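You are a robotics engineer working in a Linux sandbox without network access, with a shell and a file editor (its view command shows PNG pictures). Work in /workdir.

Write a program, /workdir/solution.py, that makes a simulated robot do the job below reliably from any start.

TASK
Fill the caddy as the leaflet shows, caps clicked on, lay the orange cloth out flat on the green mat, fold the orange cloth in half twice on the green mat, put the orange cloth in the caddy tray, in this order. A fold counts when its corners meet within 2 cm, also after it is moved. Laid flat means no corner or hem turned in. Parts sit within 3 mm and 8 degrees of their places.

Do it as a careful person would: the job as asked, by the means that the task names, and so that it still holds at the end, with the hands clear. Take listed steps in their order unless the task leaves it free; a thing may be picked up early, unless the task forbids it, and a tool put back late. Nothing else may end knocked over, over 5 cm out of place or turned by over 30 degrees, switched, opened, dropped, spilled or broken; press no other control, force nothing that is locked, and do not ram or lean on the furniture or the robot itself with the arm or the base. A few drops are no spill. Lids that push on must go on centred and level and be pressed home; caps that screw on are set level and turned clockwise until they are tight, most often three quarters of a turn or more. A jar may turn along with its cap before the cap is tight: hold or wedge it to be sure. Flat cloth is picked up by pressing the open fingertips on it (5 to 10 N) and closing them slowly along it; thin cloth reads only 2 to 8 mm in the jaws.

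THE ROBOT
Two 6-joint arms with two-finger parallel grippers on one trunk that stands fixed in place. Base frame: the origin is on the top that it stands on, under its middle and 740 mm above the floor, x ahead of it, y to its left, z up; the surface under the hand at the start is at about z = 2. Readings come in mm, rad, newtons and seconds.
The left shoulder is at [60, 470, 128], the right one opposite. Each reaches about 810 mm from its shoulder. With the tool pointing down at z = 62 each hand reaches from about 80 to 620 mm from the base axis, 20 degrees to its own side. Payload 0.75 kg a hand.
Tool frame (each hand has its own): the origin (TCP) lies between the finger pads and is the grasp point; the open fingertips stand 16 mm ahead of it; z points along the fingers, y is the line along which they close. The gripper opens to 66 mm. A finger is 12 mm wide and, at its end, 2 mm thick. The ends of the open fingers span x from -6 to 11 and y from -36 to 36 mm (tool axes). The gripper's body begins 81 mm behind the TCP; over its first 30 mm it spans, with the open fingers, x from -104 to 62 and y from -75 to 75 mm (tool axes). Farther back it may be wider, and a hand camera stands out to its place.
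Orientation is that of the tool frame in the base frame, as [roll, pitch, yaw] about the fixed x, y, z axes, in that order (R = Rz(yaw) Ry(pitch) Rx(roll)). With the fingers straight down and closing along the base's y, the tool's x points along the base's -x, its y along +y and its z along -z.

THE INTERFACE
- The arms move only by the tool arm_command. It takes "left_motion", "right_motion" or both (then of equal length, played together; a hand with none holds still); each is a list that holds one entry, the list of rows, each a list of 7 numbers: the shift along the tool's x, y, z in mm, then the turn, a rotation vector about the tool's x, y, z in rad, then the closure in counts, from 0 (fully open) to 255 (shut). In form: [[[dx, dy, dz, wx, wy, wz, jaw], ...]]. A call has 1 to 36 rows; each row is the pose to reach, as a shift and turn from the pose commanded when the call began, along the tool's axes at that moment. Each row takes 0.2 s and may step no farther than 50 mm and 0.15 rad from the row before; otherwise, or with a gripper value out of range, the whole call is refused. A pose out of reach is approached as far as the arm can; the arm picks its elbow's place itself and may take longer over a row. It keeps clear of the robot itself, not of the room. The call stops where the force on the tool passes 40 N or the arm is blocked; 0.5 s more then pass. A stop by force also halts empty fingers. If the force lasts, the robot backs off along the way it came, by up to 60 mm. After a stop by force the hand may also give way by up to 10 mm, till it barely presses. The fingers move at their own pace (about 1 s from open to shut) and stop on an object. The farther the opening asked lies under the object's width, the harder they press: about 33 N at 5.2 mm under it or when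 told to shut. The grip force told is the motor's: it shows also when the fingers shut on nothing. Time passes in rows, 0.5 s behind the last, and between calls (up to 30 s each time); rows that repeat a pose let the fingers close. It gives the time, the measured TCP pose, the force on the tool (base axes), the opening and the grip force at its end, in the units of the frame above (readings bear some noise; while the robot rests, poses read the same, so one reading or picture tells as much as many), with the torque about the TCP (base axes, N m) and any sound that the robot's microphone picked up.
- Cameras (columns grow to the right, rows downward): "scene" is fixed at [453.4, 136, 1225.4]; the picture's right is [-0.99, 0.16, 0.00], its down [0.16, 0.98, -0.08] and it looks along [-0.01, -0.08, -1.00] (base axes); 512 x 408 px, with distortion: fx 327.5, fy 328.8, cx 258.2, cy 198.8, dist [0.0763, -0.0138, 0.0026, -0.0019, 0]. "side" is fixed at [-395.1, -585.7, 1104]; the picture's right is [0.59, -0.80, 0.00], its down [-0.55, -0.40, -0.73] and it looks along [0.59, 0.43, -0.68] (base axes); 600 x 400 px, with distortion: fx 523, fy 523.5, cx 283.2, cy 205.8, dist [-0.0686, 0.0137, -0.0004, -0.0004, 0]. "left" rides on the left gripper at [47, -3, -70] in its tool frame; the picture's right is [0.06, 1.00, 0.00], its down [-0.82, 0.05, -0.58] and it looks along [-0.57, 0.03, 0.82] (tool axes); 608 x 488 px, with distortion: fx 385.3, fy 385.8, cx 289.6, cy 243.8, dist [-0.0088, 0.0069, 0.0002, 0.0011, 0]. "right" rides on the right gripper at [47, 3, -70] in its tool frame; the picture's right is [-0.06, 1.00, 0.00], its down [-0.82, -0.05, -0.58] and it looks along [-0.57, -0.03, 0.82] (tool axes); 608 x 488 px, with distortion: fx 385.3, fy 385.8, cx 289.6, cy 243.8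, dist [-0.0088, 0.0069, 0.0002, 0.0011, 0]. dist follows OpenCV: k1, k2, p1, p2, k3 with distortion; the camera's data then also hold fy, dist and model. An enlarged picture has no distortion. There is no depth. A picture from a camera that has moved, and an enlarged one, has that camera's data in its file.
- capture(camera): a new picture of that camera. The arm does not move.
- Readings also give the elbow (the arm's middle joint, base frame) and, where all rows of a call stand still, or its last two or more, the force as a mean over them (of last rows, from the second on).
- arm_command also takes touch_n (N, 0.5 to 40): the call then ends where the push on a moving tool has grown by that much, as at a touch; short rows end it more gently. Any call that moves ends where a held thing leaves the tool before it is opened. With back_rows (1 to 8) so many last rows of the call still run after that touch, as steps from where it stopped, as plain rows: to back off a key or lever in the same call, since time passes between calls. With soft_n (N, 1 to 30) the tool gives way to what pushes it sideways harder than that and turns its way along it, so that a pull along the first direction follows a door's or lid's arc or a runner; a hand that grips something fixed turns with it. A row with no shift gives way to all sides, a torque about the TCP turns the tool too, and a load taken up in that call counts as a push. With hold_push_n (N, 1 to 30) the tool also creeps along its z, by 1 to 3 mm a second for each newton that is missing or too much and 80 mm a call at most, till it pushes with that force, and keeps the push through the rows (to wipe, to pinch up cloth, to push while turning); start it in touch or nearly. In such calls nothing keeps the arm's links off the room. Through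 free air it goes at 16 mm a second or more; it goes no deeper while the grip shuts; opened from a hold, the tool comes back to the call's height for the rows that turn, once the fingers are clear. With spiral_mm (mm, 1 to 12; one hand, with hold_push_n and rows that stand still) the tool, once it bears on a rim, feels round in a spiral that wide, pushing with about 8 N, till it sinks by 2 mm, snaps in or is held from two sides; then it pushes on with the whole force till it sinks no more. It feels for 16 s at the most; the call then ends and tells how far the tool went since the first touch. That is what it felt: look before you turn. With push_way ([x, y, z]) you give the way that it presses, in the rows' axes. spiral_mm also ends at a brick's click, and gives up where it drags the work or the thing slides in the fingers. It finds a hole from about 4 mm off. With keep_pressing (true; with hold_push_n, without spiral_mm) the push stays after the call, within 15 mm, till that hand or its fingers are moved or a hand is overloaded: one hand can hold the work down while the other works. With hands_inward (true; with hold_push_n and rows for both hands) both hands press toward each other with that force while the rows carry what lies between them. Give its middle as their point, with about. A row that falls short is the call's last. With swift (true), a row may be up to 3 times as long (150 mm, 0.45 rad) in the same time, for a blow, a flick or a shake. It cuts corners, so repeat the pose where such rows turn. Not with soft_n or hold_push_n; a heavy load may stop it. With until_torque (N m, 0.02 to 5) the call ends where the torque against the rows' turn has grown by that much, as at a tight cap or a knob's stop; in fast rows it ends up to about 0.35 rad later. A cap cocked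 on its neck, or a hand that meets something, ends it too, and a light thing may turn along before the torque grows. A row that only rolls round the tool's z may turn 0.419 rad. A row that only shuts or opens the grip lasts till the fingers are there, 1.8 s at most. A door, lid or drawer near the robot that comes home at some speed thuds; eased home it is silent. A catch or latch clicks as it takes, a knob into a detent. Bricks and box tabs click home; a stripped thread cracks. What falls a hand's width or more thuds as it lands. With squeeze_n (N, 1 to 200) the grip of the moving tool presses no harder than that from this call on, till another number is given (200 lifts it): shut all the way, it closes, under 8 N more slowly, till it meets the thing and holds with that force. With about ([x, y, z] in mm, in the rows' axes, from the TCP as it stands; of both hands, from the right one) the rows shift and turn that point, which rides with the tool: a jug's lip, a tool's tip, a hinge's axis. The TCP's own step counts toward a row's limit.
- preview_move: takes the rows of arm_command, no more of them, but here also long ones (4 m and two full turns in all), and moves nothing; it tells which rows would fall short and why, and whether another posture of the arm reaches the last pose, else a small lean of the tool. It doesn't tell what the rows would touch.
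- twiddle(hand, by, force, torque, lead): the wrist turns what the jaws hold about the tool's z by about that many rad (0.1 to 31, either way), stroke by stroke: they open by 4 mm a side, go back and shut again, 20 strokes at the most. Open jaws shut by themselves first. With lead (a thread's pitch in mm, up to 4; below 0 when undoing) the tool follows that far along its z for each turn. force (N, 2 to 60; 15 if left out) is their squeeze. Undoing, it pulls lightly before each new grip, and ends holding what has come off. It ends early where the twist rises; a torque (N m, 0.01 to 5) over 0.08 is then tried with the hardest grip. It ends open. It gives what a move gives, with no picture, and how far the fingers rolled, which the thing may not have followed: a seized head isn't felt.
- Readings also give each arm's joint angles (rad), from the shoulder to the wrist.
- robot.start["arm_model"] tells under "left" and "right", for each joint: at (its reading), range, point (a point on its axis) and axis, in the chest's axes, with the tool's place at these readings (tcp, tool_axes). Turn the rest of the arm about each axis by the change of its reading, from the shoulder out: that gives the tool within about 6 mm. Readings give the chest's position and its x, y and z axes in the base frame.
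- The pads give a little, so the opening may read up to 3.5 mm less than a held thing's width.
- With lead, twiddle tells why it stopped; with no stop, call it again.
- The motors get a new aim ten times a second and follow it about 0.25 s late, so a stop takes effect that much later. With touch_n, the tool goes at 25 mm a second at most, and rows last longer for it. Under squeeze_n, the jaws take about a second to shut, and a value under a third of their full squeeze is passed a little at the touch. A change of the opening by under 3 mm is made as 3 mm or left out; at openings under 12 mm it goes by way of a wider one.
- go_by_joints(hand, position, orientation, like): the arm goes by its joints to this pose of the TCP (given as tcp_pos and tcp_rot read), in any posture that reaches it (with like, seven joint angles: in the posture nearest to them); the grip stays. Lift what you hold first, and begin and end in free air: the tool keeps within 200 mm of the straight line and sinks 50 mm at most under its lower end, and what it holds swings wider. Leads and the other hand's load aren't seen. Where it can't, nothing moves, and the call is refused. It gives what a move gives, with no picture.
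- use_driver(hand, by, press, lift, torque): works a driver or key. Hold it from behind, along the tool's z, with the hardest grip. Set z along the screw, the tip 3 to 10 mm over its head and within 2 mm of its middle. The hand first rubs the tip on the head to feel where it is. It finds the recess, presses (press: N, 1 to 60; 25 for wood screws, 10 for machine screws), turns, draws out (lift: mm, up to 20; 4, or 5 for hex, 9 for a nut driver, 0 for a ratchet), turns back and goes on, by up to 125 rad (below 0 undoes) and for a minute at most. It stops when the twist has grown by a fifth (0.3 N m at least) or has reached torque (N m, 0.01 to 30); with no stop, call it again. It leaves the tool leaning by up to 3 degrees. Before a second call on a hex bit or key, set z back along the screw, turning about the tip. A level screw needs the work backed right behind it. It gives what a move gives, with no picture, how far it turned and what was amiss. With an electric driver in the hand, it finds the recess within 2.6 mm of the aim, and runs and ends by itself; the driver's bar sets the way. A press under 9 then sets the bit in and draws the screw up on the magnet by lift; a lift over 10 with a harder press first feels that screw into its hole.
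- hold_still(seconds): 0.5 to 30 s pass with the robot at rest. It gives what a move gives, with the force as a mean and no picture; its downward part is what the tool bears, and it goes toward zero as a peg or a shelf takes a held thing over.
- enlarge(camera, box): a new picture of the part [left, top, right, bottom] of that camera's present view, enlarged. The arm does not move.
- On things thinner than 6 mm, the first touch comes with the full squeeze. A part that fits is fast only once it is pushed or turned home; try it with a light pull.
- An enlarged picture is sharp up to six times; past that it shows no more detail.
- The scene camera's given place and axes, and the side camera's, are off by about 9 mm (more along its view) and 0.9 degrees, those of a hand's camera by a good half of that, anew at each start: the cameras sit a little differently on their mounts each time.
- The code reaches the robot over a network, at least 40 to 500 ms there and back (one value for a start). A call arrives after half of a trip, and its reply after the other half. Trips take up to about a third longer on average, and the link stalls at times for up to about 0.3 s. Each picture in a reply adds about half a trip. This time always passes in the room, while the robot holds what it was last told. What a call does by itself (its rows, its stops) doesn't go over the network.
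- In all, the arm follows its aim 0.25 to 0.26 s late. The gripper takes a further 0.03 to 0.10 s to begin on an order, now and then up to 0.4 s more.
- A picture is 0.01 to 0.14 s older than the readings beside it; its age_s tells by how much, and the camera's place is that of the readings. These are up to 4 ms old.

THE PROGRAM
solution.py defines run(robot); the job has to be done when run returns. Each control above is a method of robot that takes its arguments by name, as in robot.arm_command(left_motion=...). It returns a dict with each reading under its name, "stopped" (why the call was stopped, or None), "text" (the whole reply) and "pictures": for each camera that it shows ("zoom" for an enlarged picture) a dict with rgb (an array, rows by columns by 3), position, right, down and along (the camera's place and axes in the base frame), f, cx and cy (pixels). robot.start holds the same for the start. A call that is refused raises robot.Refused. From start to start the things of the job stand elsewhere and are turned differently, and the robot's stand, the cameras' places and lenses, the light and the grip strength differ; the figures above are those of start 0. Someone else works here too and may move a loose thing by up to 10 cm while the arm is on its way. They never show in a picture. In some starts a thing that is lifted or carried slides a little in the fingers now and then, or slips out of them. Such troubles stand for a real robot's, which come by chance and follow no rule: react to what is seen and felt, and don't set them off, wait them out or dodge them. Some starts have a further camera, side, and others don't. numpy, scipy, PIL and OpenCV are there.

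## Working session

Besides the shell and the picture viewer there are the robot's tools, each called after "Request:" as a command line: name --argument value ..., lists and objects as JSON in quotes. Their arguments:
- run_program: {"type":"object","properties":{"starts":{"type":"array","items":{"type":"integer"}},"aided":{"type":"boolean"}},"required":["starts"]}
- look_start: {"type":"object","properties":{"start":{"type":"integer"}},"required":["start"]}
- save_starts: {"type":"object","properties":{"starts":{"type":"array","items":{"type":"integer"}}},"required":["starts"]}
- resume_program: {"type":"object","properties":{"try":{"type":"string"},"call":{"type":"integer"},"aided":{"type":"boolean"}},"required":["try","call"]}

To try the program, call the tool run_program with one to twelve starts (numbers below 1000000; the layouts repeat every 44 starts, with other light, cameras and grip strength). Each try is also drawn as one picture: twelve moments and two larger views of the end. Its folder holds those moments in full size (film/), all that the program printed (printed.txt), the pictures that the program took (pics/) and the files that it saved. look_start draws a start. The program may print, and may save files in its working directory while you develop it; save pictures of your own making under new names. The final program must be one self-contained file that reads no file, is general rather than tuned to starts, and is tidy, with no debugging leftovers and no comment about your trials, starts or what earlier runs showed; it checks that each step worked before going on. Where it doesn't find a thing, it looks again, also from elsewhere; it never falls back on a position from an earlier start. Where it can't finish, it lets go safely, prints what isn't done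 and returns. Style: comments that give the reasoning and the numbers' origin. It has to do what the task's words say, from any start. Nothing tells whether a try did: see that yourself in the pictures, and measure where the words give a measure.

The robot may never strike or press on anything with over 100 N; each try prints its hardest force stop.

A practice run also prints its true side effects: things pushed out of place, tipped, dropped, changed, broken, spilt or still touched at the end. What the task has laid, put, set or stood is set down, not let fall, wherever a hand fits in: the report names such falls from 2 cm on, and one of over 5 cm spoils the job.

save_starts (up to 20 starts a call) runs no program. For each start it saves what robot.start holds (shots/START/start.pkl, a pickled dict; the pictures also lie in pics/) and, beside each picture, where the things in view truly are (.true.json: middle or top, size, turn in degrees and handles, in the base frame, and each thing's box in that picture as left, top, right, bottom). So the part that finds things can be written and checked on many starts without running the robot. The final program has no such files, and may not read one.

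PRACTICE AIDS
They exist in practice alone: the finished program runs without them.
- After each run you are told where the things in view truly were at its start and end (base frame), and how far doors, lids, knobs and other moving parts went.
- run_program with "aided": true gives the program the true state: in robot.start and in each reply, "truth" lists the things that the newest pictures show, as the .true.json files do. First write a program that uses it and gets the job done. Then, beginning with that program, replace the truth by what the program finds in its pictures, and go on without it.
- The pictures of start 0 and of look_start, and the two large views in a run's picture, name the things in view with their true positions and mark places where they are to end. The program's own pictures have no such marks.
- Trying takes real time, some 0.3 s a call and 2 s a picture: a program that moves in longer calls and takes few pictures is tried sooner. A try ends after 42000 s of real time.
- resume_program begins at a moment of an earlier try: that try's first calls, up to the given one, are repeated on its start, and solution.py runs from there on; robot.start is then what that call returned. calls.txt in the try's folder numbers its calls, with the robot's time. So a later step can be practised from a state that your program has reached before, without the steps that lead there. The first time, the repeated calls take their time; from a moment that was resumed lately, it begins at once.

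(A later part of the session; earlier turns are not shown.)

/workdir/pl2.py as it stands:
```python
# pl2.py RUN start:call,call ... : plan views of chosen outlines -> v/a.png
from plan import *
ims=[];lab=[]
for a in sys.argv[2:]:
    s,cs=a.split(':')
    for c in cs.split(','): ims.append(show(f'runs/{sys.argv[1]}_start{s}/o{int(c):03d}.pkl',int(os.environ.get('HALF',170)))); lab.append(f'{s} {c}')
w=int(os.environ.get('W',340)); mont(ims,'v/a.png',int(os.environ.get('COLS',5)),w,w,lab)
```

View /workdir/v/a.png

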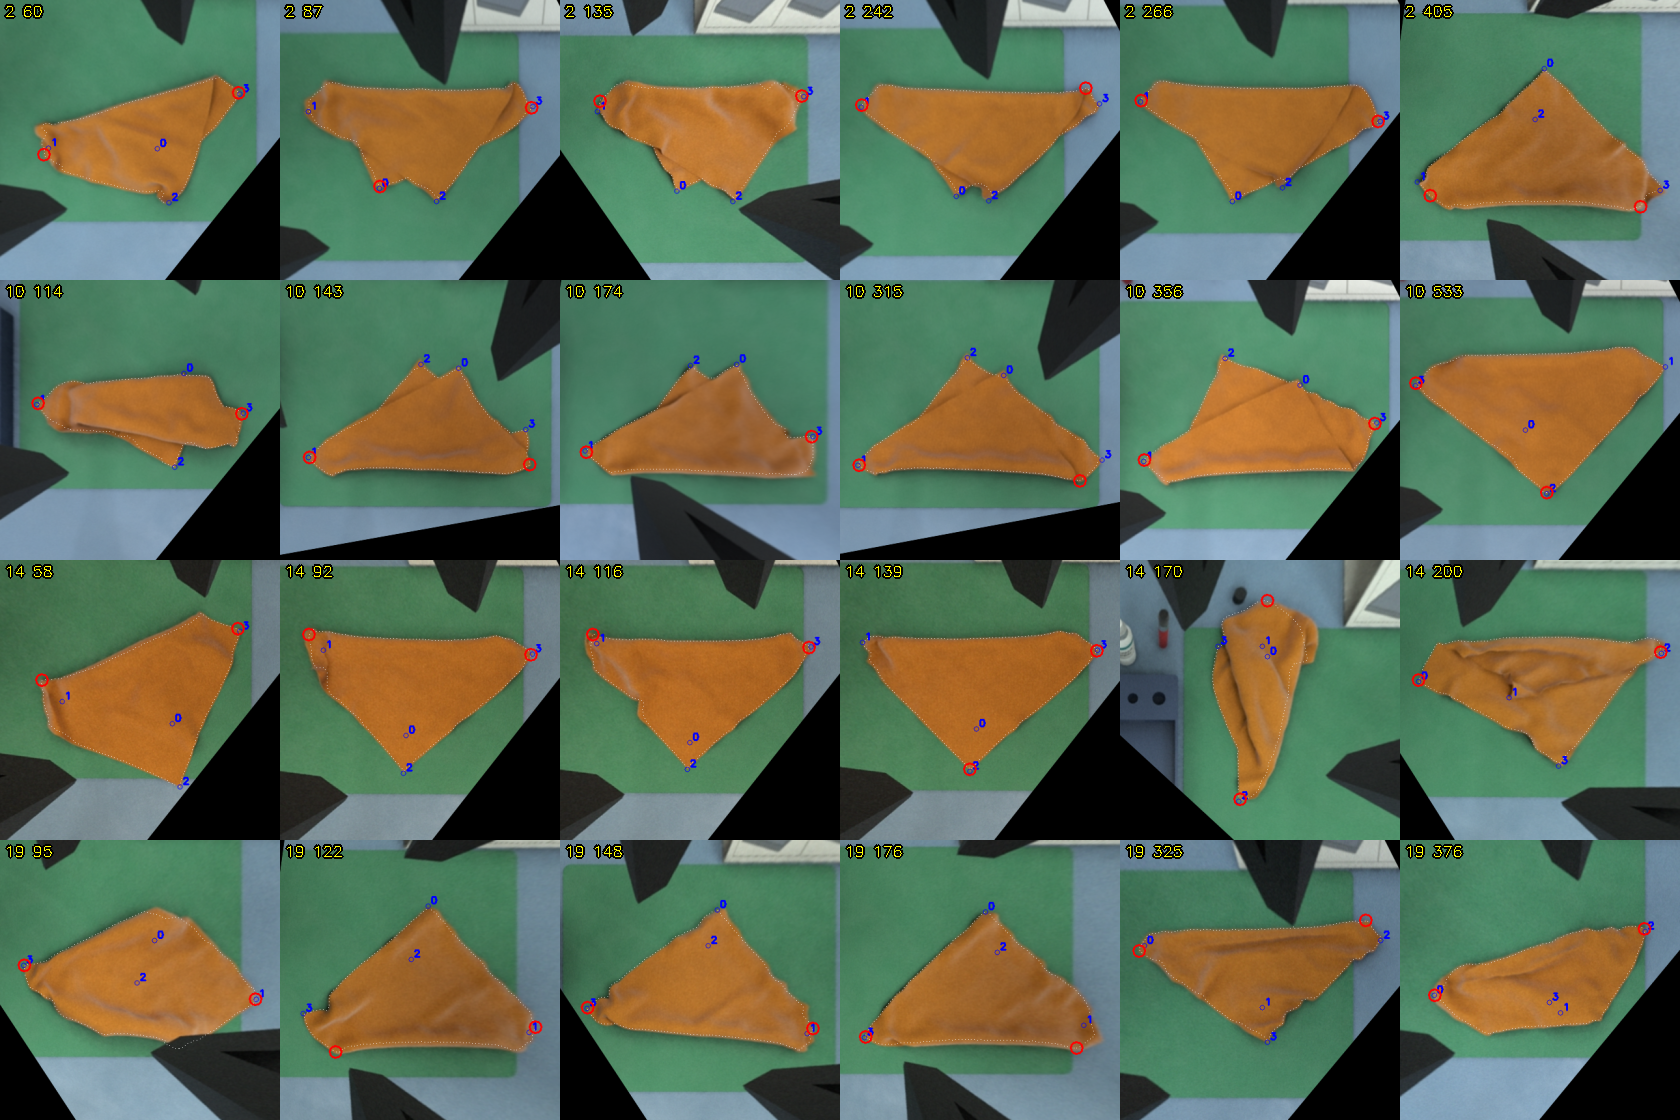

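```bash
cd /workdir && python3 kl.py 050 4,7,9,22 'square 0.9|stroked' | sed -E 's/hidden 0 \[[0-9., ]*\]//; s/\[\[[-0-9]+,[-0-9]+,[0-9]+\],.*\]\] //; s/\.0//g; s/square //; s/stroked (\[\[[^ ]* [^ ]* [^ ]* [^ ]*\]\]).*/   \1/' | paste -sd' ' | sed -E 's/ +#[0-9]+ +\[\[/ -> [[/g; s/ +#/\n#/g' | cut -c1-150; W=330 COLS=5 HALF=165 python3 pl2.py 050 9:288,304,338,356,436 4:165,184,203,297,316
```

```text
4  VARIANT 0
#131 0.924 sides [247. 240. 240. 279.] flaws [3.7 1.4 2.5 2.9] off 59  0.9319 -> [[31, 37], [46, 1]]
#147 0.956 sides [269. 259. 267. 260.] flaws [1.6 1.4 1.  1.2] off 31  0.9515 -> [[-6, 13], [-11, -4]]
#165 0.966 sides [270. 255. 271. 272.] flaws [1.7 2.3 0.9 0.5] off 29  0.9915 -> [[9, 14], [8, -6]]
#184 0.970 sides [271. 258. 272. 272.] flaws [1.6 2.8 1.  0.5] off 25  0.9915 -> [[-35, 20], [-37, 16]]
#203 0.976 sides [266. 259. 273. 272.] flaws [1.6 1.  0.8 0.6] off 41  0.9814
#245 0.940 sides [270. 253. 253. 260.] flaws [1.5 1.4 0.9 0.8] off 47  0.9518 -> [[38, 12], [47, -11]]
#260 0.983 sides [275. 266. 270. 270.] flaws [1.2 0.5 0.7 0.6] off 8  0.9814 -> [[-6, -1], [-10, -7]]
#278 0.987 sides [273. 260. 276. 273.] flaws [1.5 1.  0.6 0.5] off 11  0.9814 -> [[8, 11], [8, -5]]
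#297 0.989 sides [272. 264. 276. 273.] flaws [1.5 1.1 0.6 0.5] off 7  114 -> [[-7, 1], [-9, -2]]
#316 0.993 sides [273. 264. 277. 273.] flaws [1.7 0.3 0.7 0.3] off 10  0.9814
#354 0.959 sides [269. 267. 263. 266.] flaws [0.3 1.4 4.  1.3] off 56  0.9715 -> [[28, 26], [56, 16]]
#370 0.974 sides [271. 278. 274. 264.] flaws [0.5 2.7 0.6 1. ] off 29  0.9711 -> [[-30, 24], [-41, 12]]
#388 0.983 sides [271. 271. 276. 273.] flaws [0.4 0.5 0.7 0.6] off 35  0.9911 -> [[31, 12], [35, 7]]
#404 0.984 sides [273. 276. 276. 270.] flaws [0.2 1.6 0.5 0.6] off 6  110 7  VARIANT 0 -> [[-49, 43], [-59, 10]]
#266 0.934 sides [248. 265. 264. 266.] flaws [0.8 0.9 1.7 3.8] off 21  0.9613 -> [[41, 8], [31, -4]]
#284 0.950 sides [260. 259. 274. 266.] flaws [0.7 0.9 1.1 2.6] off 27  0.9514 -> [[-28, 12], [-22, 1]]
#302 0.965 sides [272. 265. 269. 271.] flaws [0.6 1.2 1.  0.9] off 10  0.989 -> [[10, 1], [7, -10]]
#318 0.969 sides [271. 264. 271. 268.] flaws [0.8 1.2 1.  0.7] off 9  0.979
#347 0.967 sides [271. 267. 266. 269.] flaws [0.5 1.2 1.3 1.4] off 50  0.9812 -> [[38, 18], [50, 9]]
#363 0.969 sides [273. 259. 274. 269.] flaws [0.9 1.5 0.7 0.9] off 19  0.9810 -> [[-3, 7], [-13, 1]]
#378 0.989 sides [275. 266. 274. 273.] flaws [0.8 1.3 0.7 0.3] off 11  19 -> [[10, 9], [9, -1]]
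#393 0.981 sides [273. 265. 279. 270.] flaws [0.5 1.5 0.7 0.7] off 15  0.988 -> [[-7, 7], [-9, 1]]
#408 0.988 sides [275. 268. 276. 270.] flaws [0.7 1.  0.7 1.1] off 12 hidden 3 [65.9, 65.9] 0.999 9  VARIANT 0 -> [[-70, 21], [-99, 0]]
#207 0.956 sides [271. 258. 244. 283.] flaws [1.6 1.4 1.6 1. ] off 38  0.969 -> [[5, 20], [34, -0]]
#223 0.934 sides [264. 263. 245. 272.] flaws [0.9 1.3 3.9 1. ] off 30  0.9411 -> [[-6, 10], [-30, 5]]
#241 0.963 sides [271. 264. 248. 274.] flaws [1.5 0.6 4.3 1.3] off 32  0.987 -> [[26, 24], [46, 12]]
#259 0.961 sides [271. 266. 251. 272.] flaws [1.2 0.8 4.  1.1] off 48  0.979
#288 0.939 sides [260. 239. 269. 271.] flaws [0.5 4.  3.5 2. ] off 52  0.9411 -> [[48, 17], [52, -20]]
#304 0.974 sides [272. 250. 268. 263.] flaws [0.5 4.6 0.9 1.6] off 19  0.9810 -> [[-35, 19], [-37, 7]]
#322 0.979 sides [271. 256. 264. 275.] flaws [0.6 4.3 0.8 1.2] off 60  0.989 -> [[47, -1], [60, -21]]
#338 0.995 sides [274. 253. 275. 270.] flaws [0.4 3.6 0.4 0.8] off 26  17 -> [[-30, 21], [-42, 15]]
#356 0.990 sides [273. 259. 265. 278.] flaws [0.7 5.4 0.3 0.9] off 46  19
#383 0.912 sides [274. 244. 261. 249.] flaws [0.6 0.7 4.8 0.7] off 52  0.9127 -> [[-52, -10], [-44, -37]]
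#401 0.940 sides [274. 252. 242. 270.] flaws [0.8 1.4 4.1 1.6] off 36  0.9415 -> [[38, 7], [34, -16]]
#418 0.980 sides [274. 270. 249. 268.] flaws [0.5 1.4 4.5 1.1] off 62  0.999 -> [[-35, 4], [-62, -6]]
#436 0.987 sides [276. 267. 263. 264.] flaws [0.7 1.  4.3 1.3] off 34  0.999 -> [[22, 23], [50, 12]]
#454 0.976 sides [276. 262. 252. 273.] flaws [0.8 1.1 5.  0.9] off 50  0.9710 22  VARIANT 0
#214 0.939 sides [265. 262. 268. 255.] flaws [0.7 3.2 0.9 0.7] off 58  0.9414 -> [[-40, 36], [-58, 14]]
#232 0.966 sides [271. 254. 274. 274.] flaws [1.  1.8 3.6 0.9] off 19  0.9814 -> [[35, 19], [37, -2]]
#250 0.978 sides [271. 274. 280. 266.] flaws [0.8 0.9 0.6 0.7] off 37  0.999 -> [[-31, 16], [-33, 6]]
#268 0.981 sides [272. 263. 276. 274.] flaws [1.  0.6 0.9 0.7] off 11  19 -> [[9, 2], [7, -10]]
#287 0.974 sides [272. 261. 277. 273.] flaws [1.  0.7 1.1 0.7] off 10  0.998
#317 0.961 sides [257. 269. 267. 269.] flaws [1.  0.9 1.2 4.3] off 42  0.9610 -> [[42, 11], [35, 5]]
#332 0.970 sides [273. 268. 276. 259.] flaws [0.6 1.5 1.2 2.2] off 20  0.979 -> [[-7, 12], [-9, -4]]
#350 0.981 sides [274. 271. 274. 270.] flaws [1.1 1.3 1.2 0.7] off 10  0.988
```

View /workdir/v/a.png

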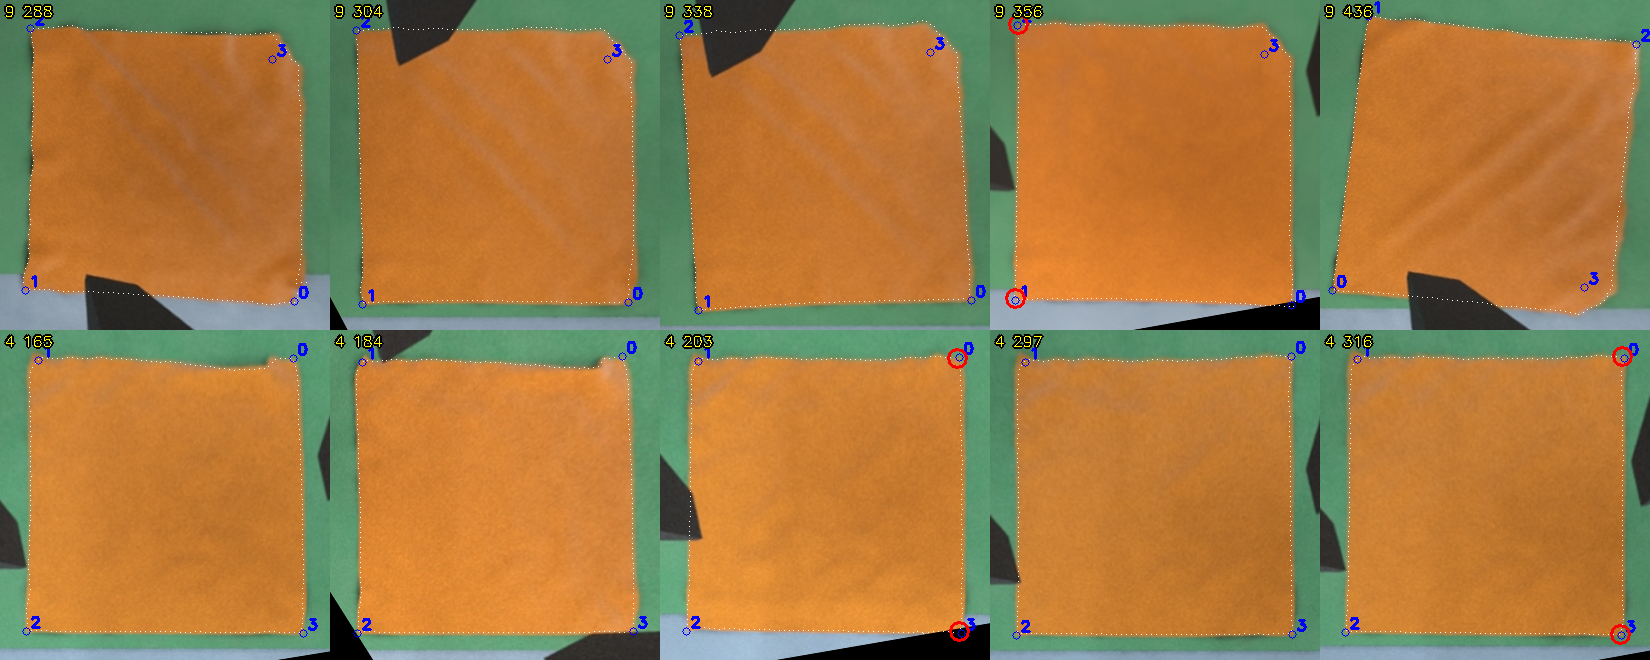

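```bash
cd /workdir && python3 kl.py 050 9 '.' | grep -v square | sed -n 2,32p | sed -E 's/\[([0-9.]+), ([0-9.]+)\] /\1,\2 /' | cut -c1-130; W=280 COLS=6 HALF=190 python3 pl2.py 050 9:54,76,104,157,189,207
```

```text
  #38 trail c3:3/0.90 66.0,66.0 [[327,-435,1],[403,-491,1],[344,-469,20],[326,-302,1]] 0.2159.0
  #44 shut 66.0,2.4 [[326,-436,1],[401,-497,1],[342,-465,22],[327,-331,1]] 0.251.0
  #49 open 66.0,39.6 [[331,-175,12],[377,-173,3],[257,-74,5],[300,20,2]] 0.3632.0
  #54 trail c1:1/0.89 66.0,66.0 [[331,-175,12],[377,-173,3],[257,-75,5],[299,21,3]] 0.3631.0
  #64 shut 66.0,4.3 [[329,-166,18],[377,-174,3],[258,-75,5],[299,21,3]] 0.3631.0
  #71 open 66.0,39.1 [[327,76,3],[362,-114,3],[337,-198,4],[356,-162,3]] 0.4427.0
  #76 pair 102 c0:39/0.62 c2:85/0.70 66.0,65.8 [[328,75,3],[362,-114,3],[337,-198,4],[356,-161,3]] 0.4527.0
  #88 shut 1.9,1.9 [[348,59,4],[362,-114,3],[341,-198,7],[356,-160,3]] 0.425.0
  #94 taut 301 from 232 asked 308 F8 1.9,1.9 [[561,93,280],[503,-59,176],[604,-228,309],[566,-109,175]] 0.22323.0
  #95 laid 1.9,2.2 [[289,100,19],[374,-87,3],[343,-227,9],[391,-118,25]] 0.3640.0
  #98 open 38.6,39.8 [[273,105,15],[363,-69,3],[348,-235,5],[384,-112,20]] 0.423.0
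  #104 pair 111 c0:1/0.62 c2:3/0.95 66.0,66.0 [[273,92,3],[363,-69,3],[344,-228,3],[386,-113,19]] 0.4126.0
  #115 shut 0.0,0.0 [[273,86,6],[363,-69,3],[321,-219,7],[385,-113,19]] 0.427.0
  #127 shut 0.0,1.9 [[274,54,4],[363,-69,3],[337,-221,3],[370,-125,18]] 0.3627.0
  #136 shut 6.5,1.9 [[268,46,16],[363,-69,3],[337,-221,3],[370,-125,18]] 0.3527.0
  #141 taut 229 from 181 asked 238 F-6 1.7,1.9 [[545,26,270],[534,-36,95],[536,-273,154],[578,-183,259]] 0.16315.0
  #142 laid 1.7,1.9 [[180,45,21],[357,-25,3],[291,-276,1],[217,-177,21]] 0.638.0
  #145 open 38.4,35.5 [[196,71,11],[355,-24,3],[287,-280,1],[238,-181,21]] 0.6121.0
  #157 pair 163 c1:3/0.98 c2:41/0.66 66.0,65.5 [[192,74,12],[357,-23,3],[279,-276,1],[239,-166,21]] 0.6221.0
  #168 shut 1.9,1.7 [[192,74,12],[337,-35,3],[292,-241,8],[241,-166,20]] 0.5921.0
  #172 taut 220 from 193 asked 234 F36 1.9,1.9 [[147,84,76],[153,52,291],[179,-174,312],[161,-147,95]] 0.14326.0
  #173 laid 1.9,1.7 [[268,81,3],[507,47,7],[531,-172,40],[298,-157,4]] 0.8751.0
  #176 open 38.4,38.4 [[283,66,3],[530,69,3],[551,-206,4],[310,-166,4]] 0.915.0
  #189 smooth 66.0,66.0 [[282,66,3],[532,64,3],[551,-206,3],[310,-166,4]] 0.915.0
  #198 stroked [[-70.0, 21.0], [-99.0, 0.0]] 14.2,13.4 [[215,90,5],[485,47,4],[459,-213,3],[214,-166,2]] 0.969.0
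  #207 smooth 65.5,66.0 [[216,91,6],[485,47,4],[457,-213,3],[215,-164,3]] 0.969.0
  #217 stroked [[5.0, 20.0], [34.0, -0.0]] 14.2,13.4 [[217,75,6],[485,55,3],[491,-209,3],[243,-173,3]] 0.9411.0
  #223 smooth 66.0,66.0 [[217,75,6],[484,57,3],[490,-208,3],[243,-173,3]] 0.9411.0
  #232 stroked [[-6.0, 10.0], [-30.0, 5.0]] 14.4,13.9 [[213,84,2],[484,53,3],[466,-216,3],[219,-168,2]] 0.987.0
  #241 smooth 66.0,66.0 [[213,87,6],[483,52,3],[464,-216,3],[219,-166,3]] 0.987.0
  #252 stroked [[26.0, 24.0], [46.0, 12.0]] 14.4,13.7 [[227,75,6],[503,68,3],[511,-198,3],[261,-173,3]] 0.979.0
```

View /workdir/v/a.png

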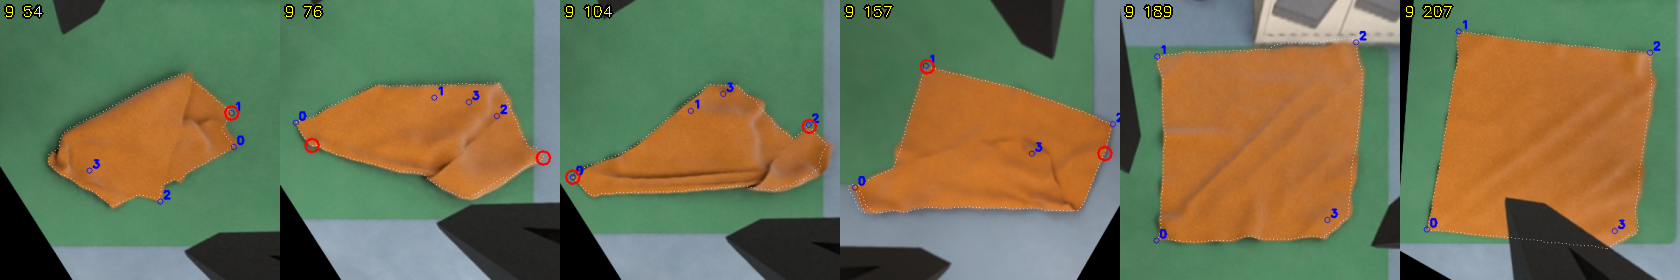

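```bash
cd /workdir && ls && wc -l src/*.py && cat mk.sh
```

```text
an1.py
base.py
cache_o.pkl
cal.pkl
cal2.pkl
cl.py
col.py
cz.py
dry.py
dry2.py
dry3.py
dry4.py
dry5.py
e1.py
e2.py
e3.py
ed.py
f_cloth_old.py
f_cloth_v2.py
fit0.py
fit1.py
fit2.py
fit3.py
fit4.py
fit5.py
fit6.py
fl.py
g_fold_v2.py
kl.py
last.sh
lay.py
lay2.py
lay3.py
mk.sh
mont.py
off.py
pics
pl2.py
plan.py
pq.py
pr2.py
prof.py
ps.py
ps2.py
pv.py
pw.py
reach.py
runs
shots
smoke.py
solution.py
src
st.py
start0
summ.py
t1.py
t10.py
t11.py
t12.py
t13.py
t14.py
t2.py
t20.py
t21.py
t22.py
t3.py
t4.py
t5.py
t6.py
t7.py
t8.py
t9.py
tilt.py
tips.py
v
x1.py
x10.py
x11.py
x12.py
x13.py
x14.py
x15.py
x16.py
x17.py
x18.py
x19.py
x2.py
x20.py
x21.py
x3.py
x30.py
x31.py
x32.py
x33.py
x4.py
x5.py
x5lib.py
x6.py
x7.py
x8.py
x9.py
   305 src/a_core.py
   334 src/b_sight.py
   276 src/c_rig.py
   315 src/d_parts.py
    76 src/dev.py
    20 src/devc.py
    20 src/devk.py
   444 src/e_caddy.py
   557 src/f_cloth.py
   236 src/g_fold.py
  2583 total
#!/bin/bash
# usage: mk.sh xN.py  -> solution.py (dev build)
cat src/[a-z]_*.py src/dev.py src/devc.py src/devk.py "$@" > solution.py && python3 -c "import ast;ast.parse(open('solution.py').read())"
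```

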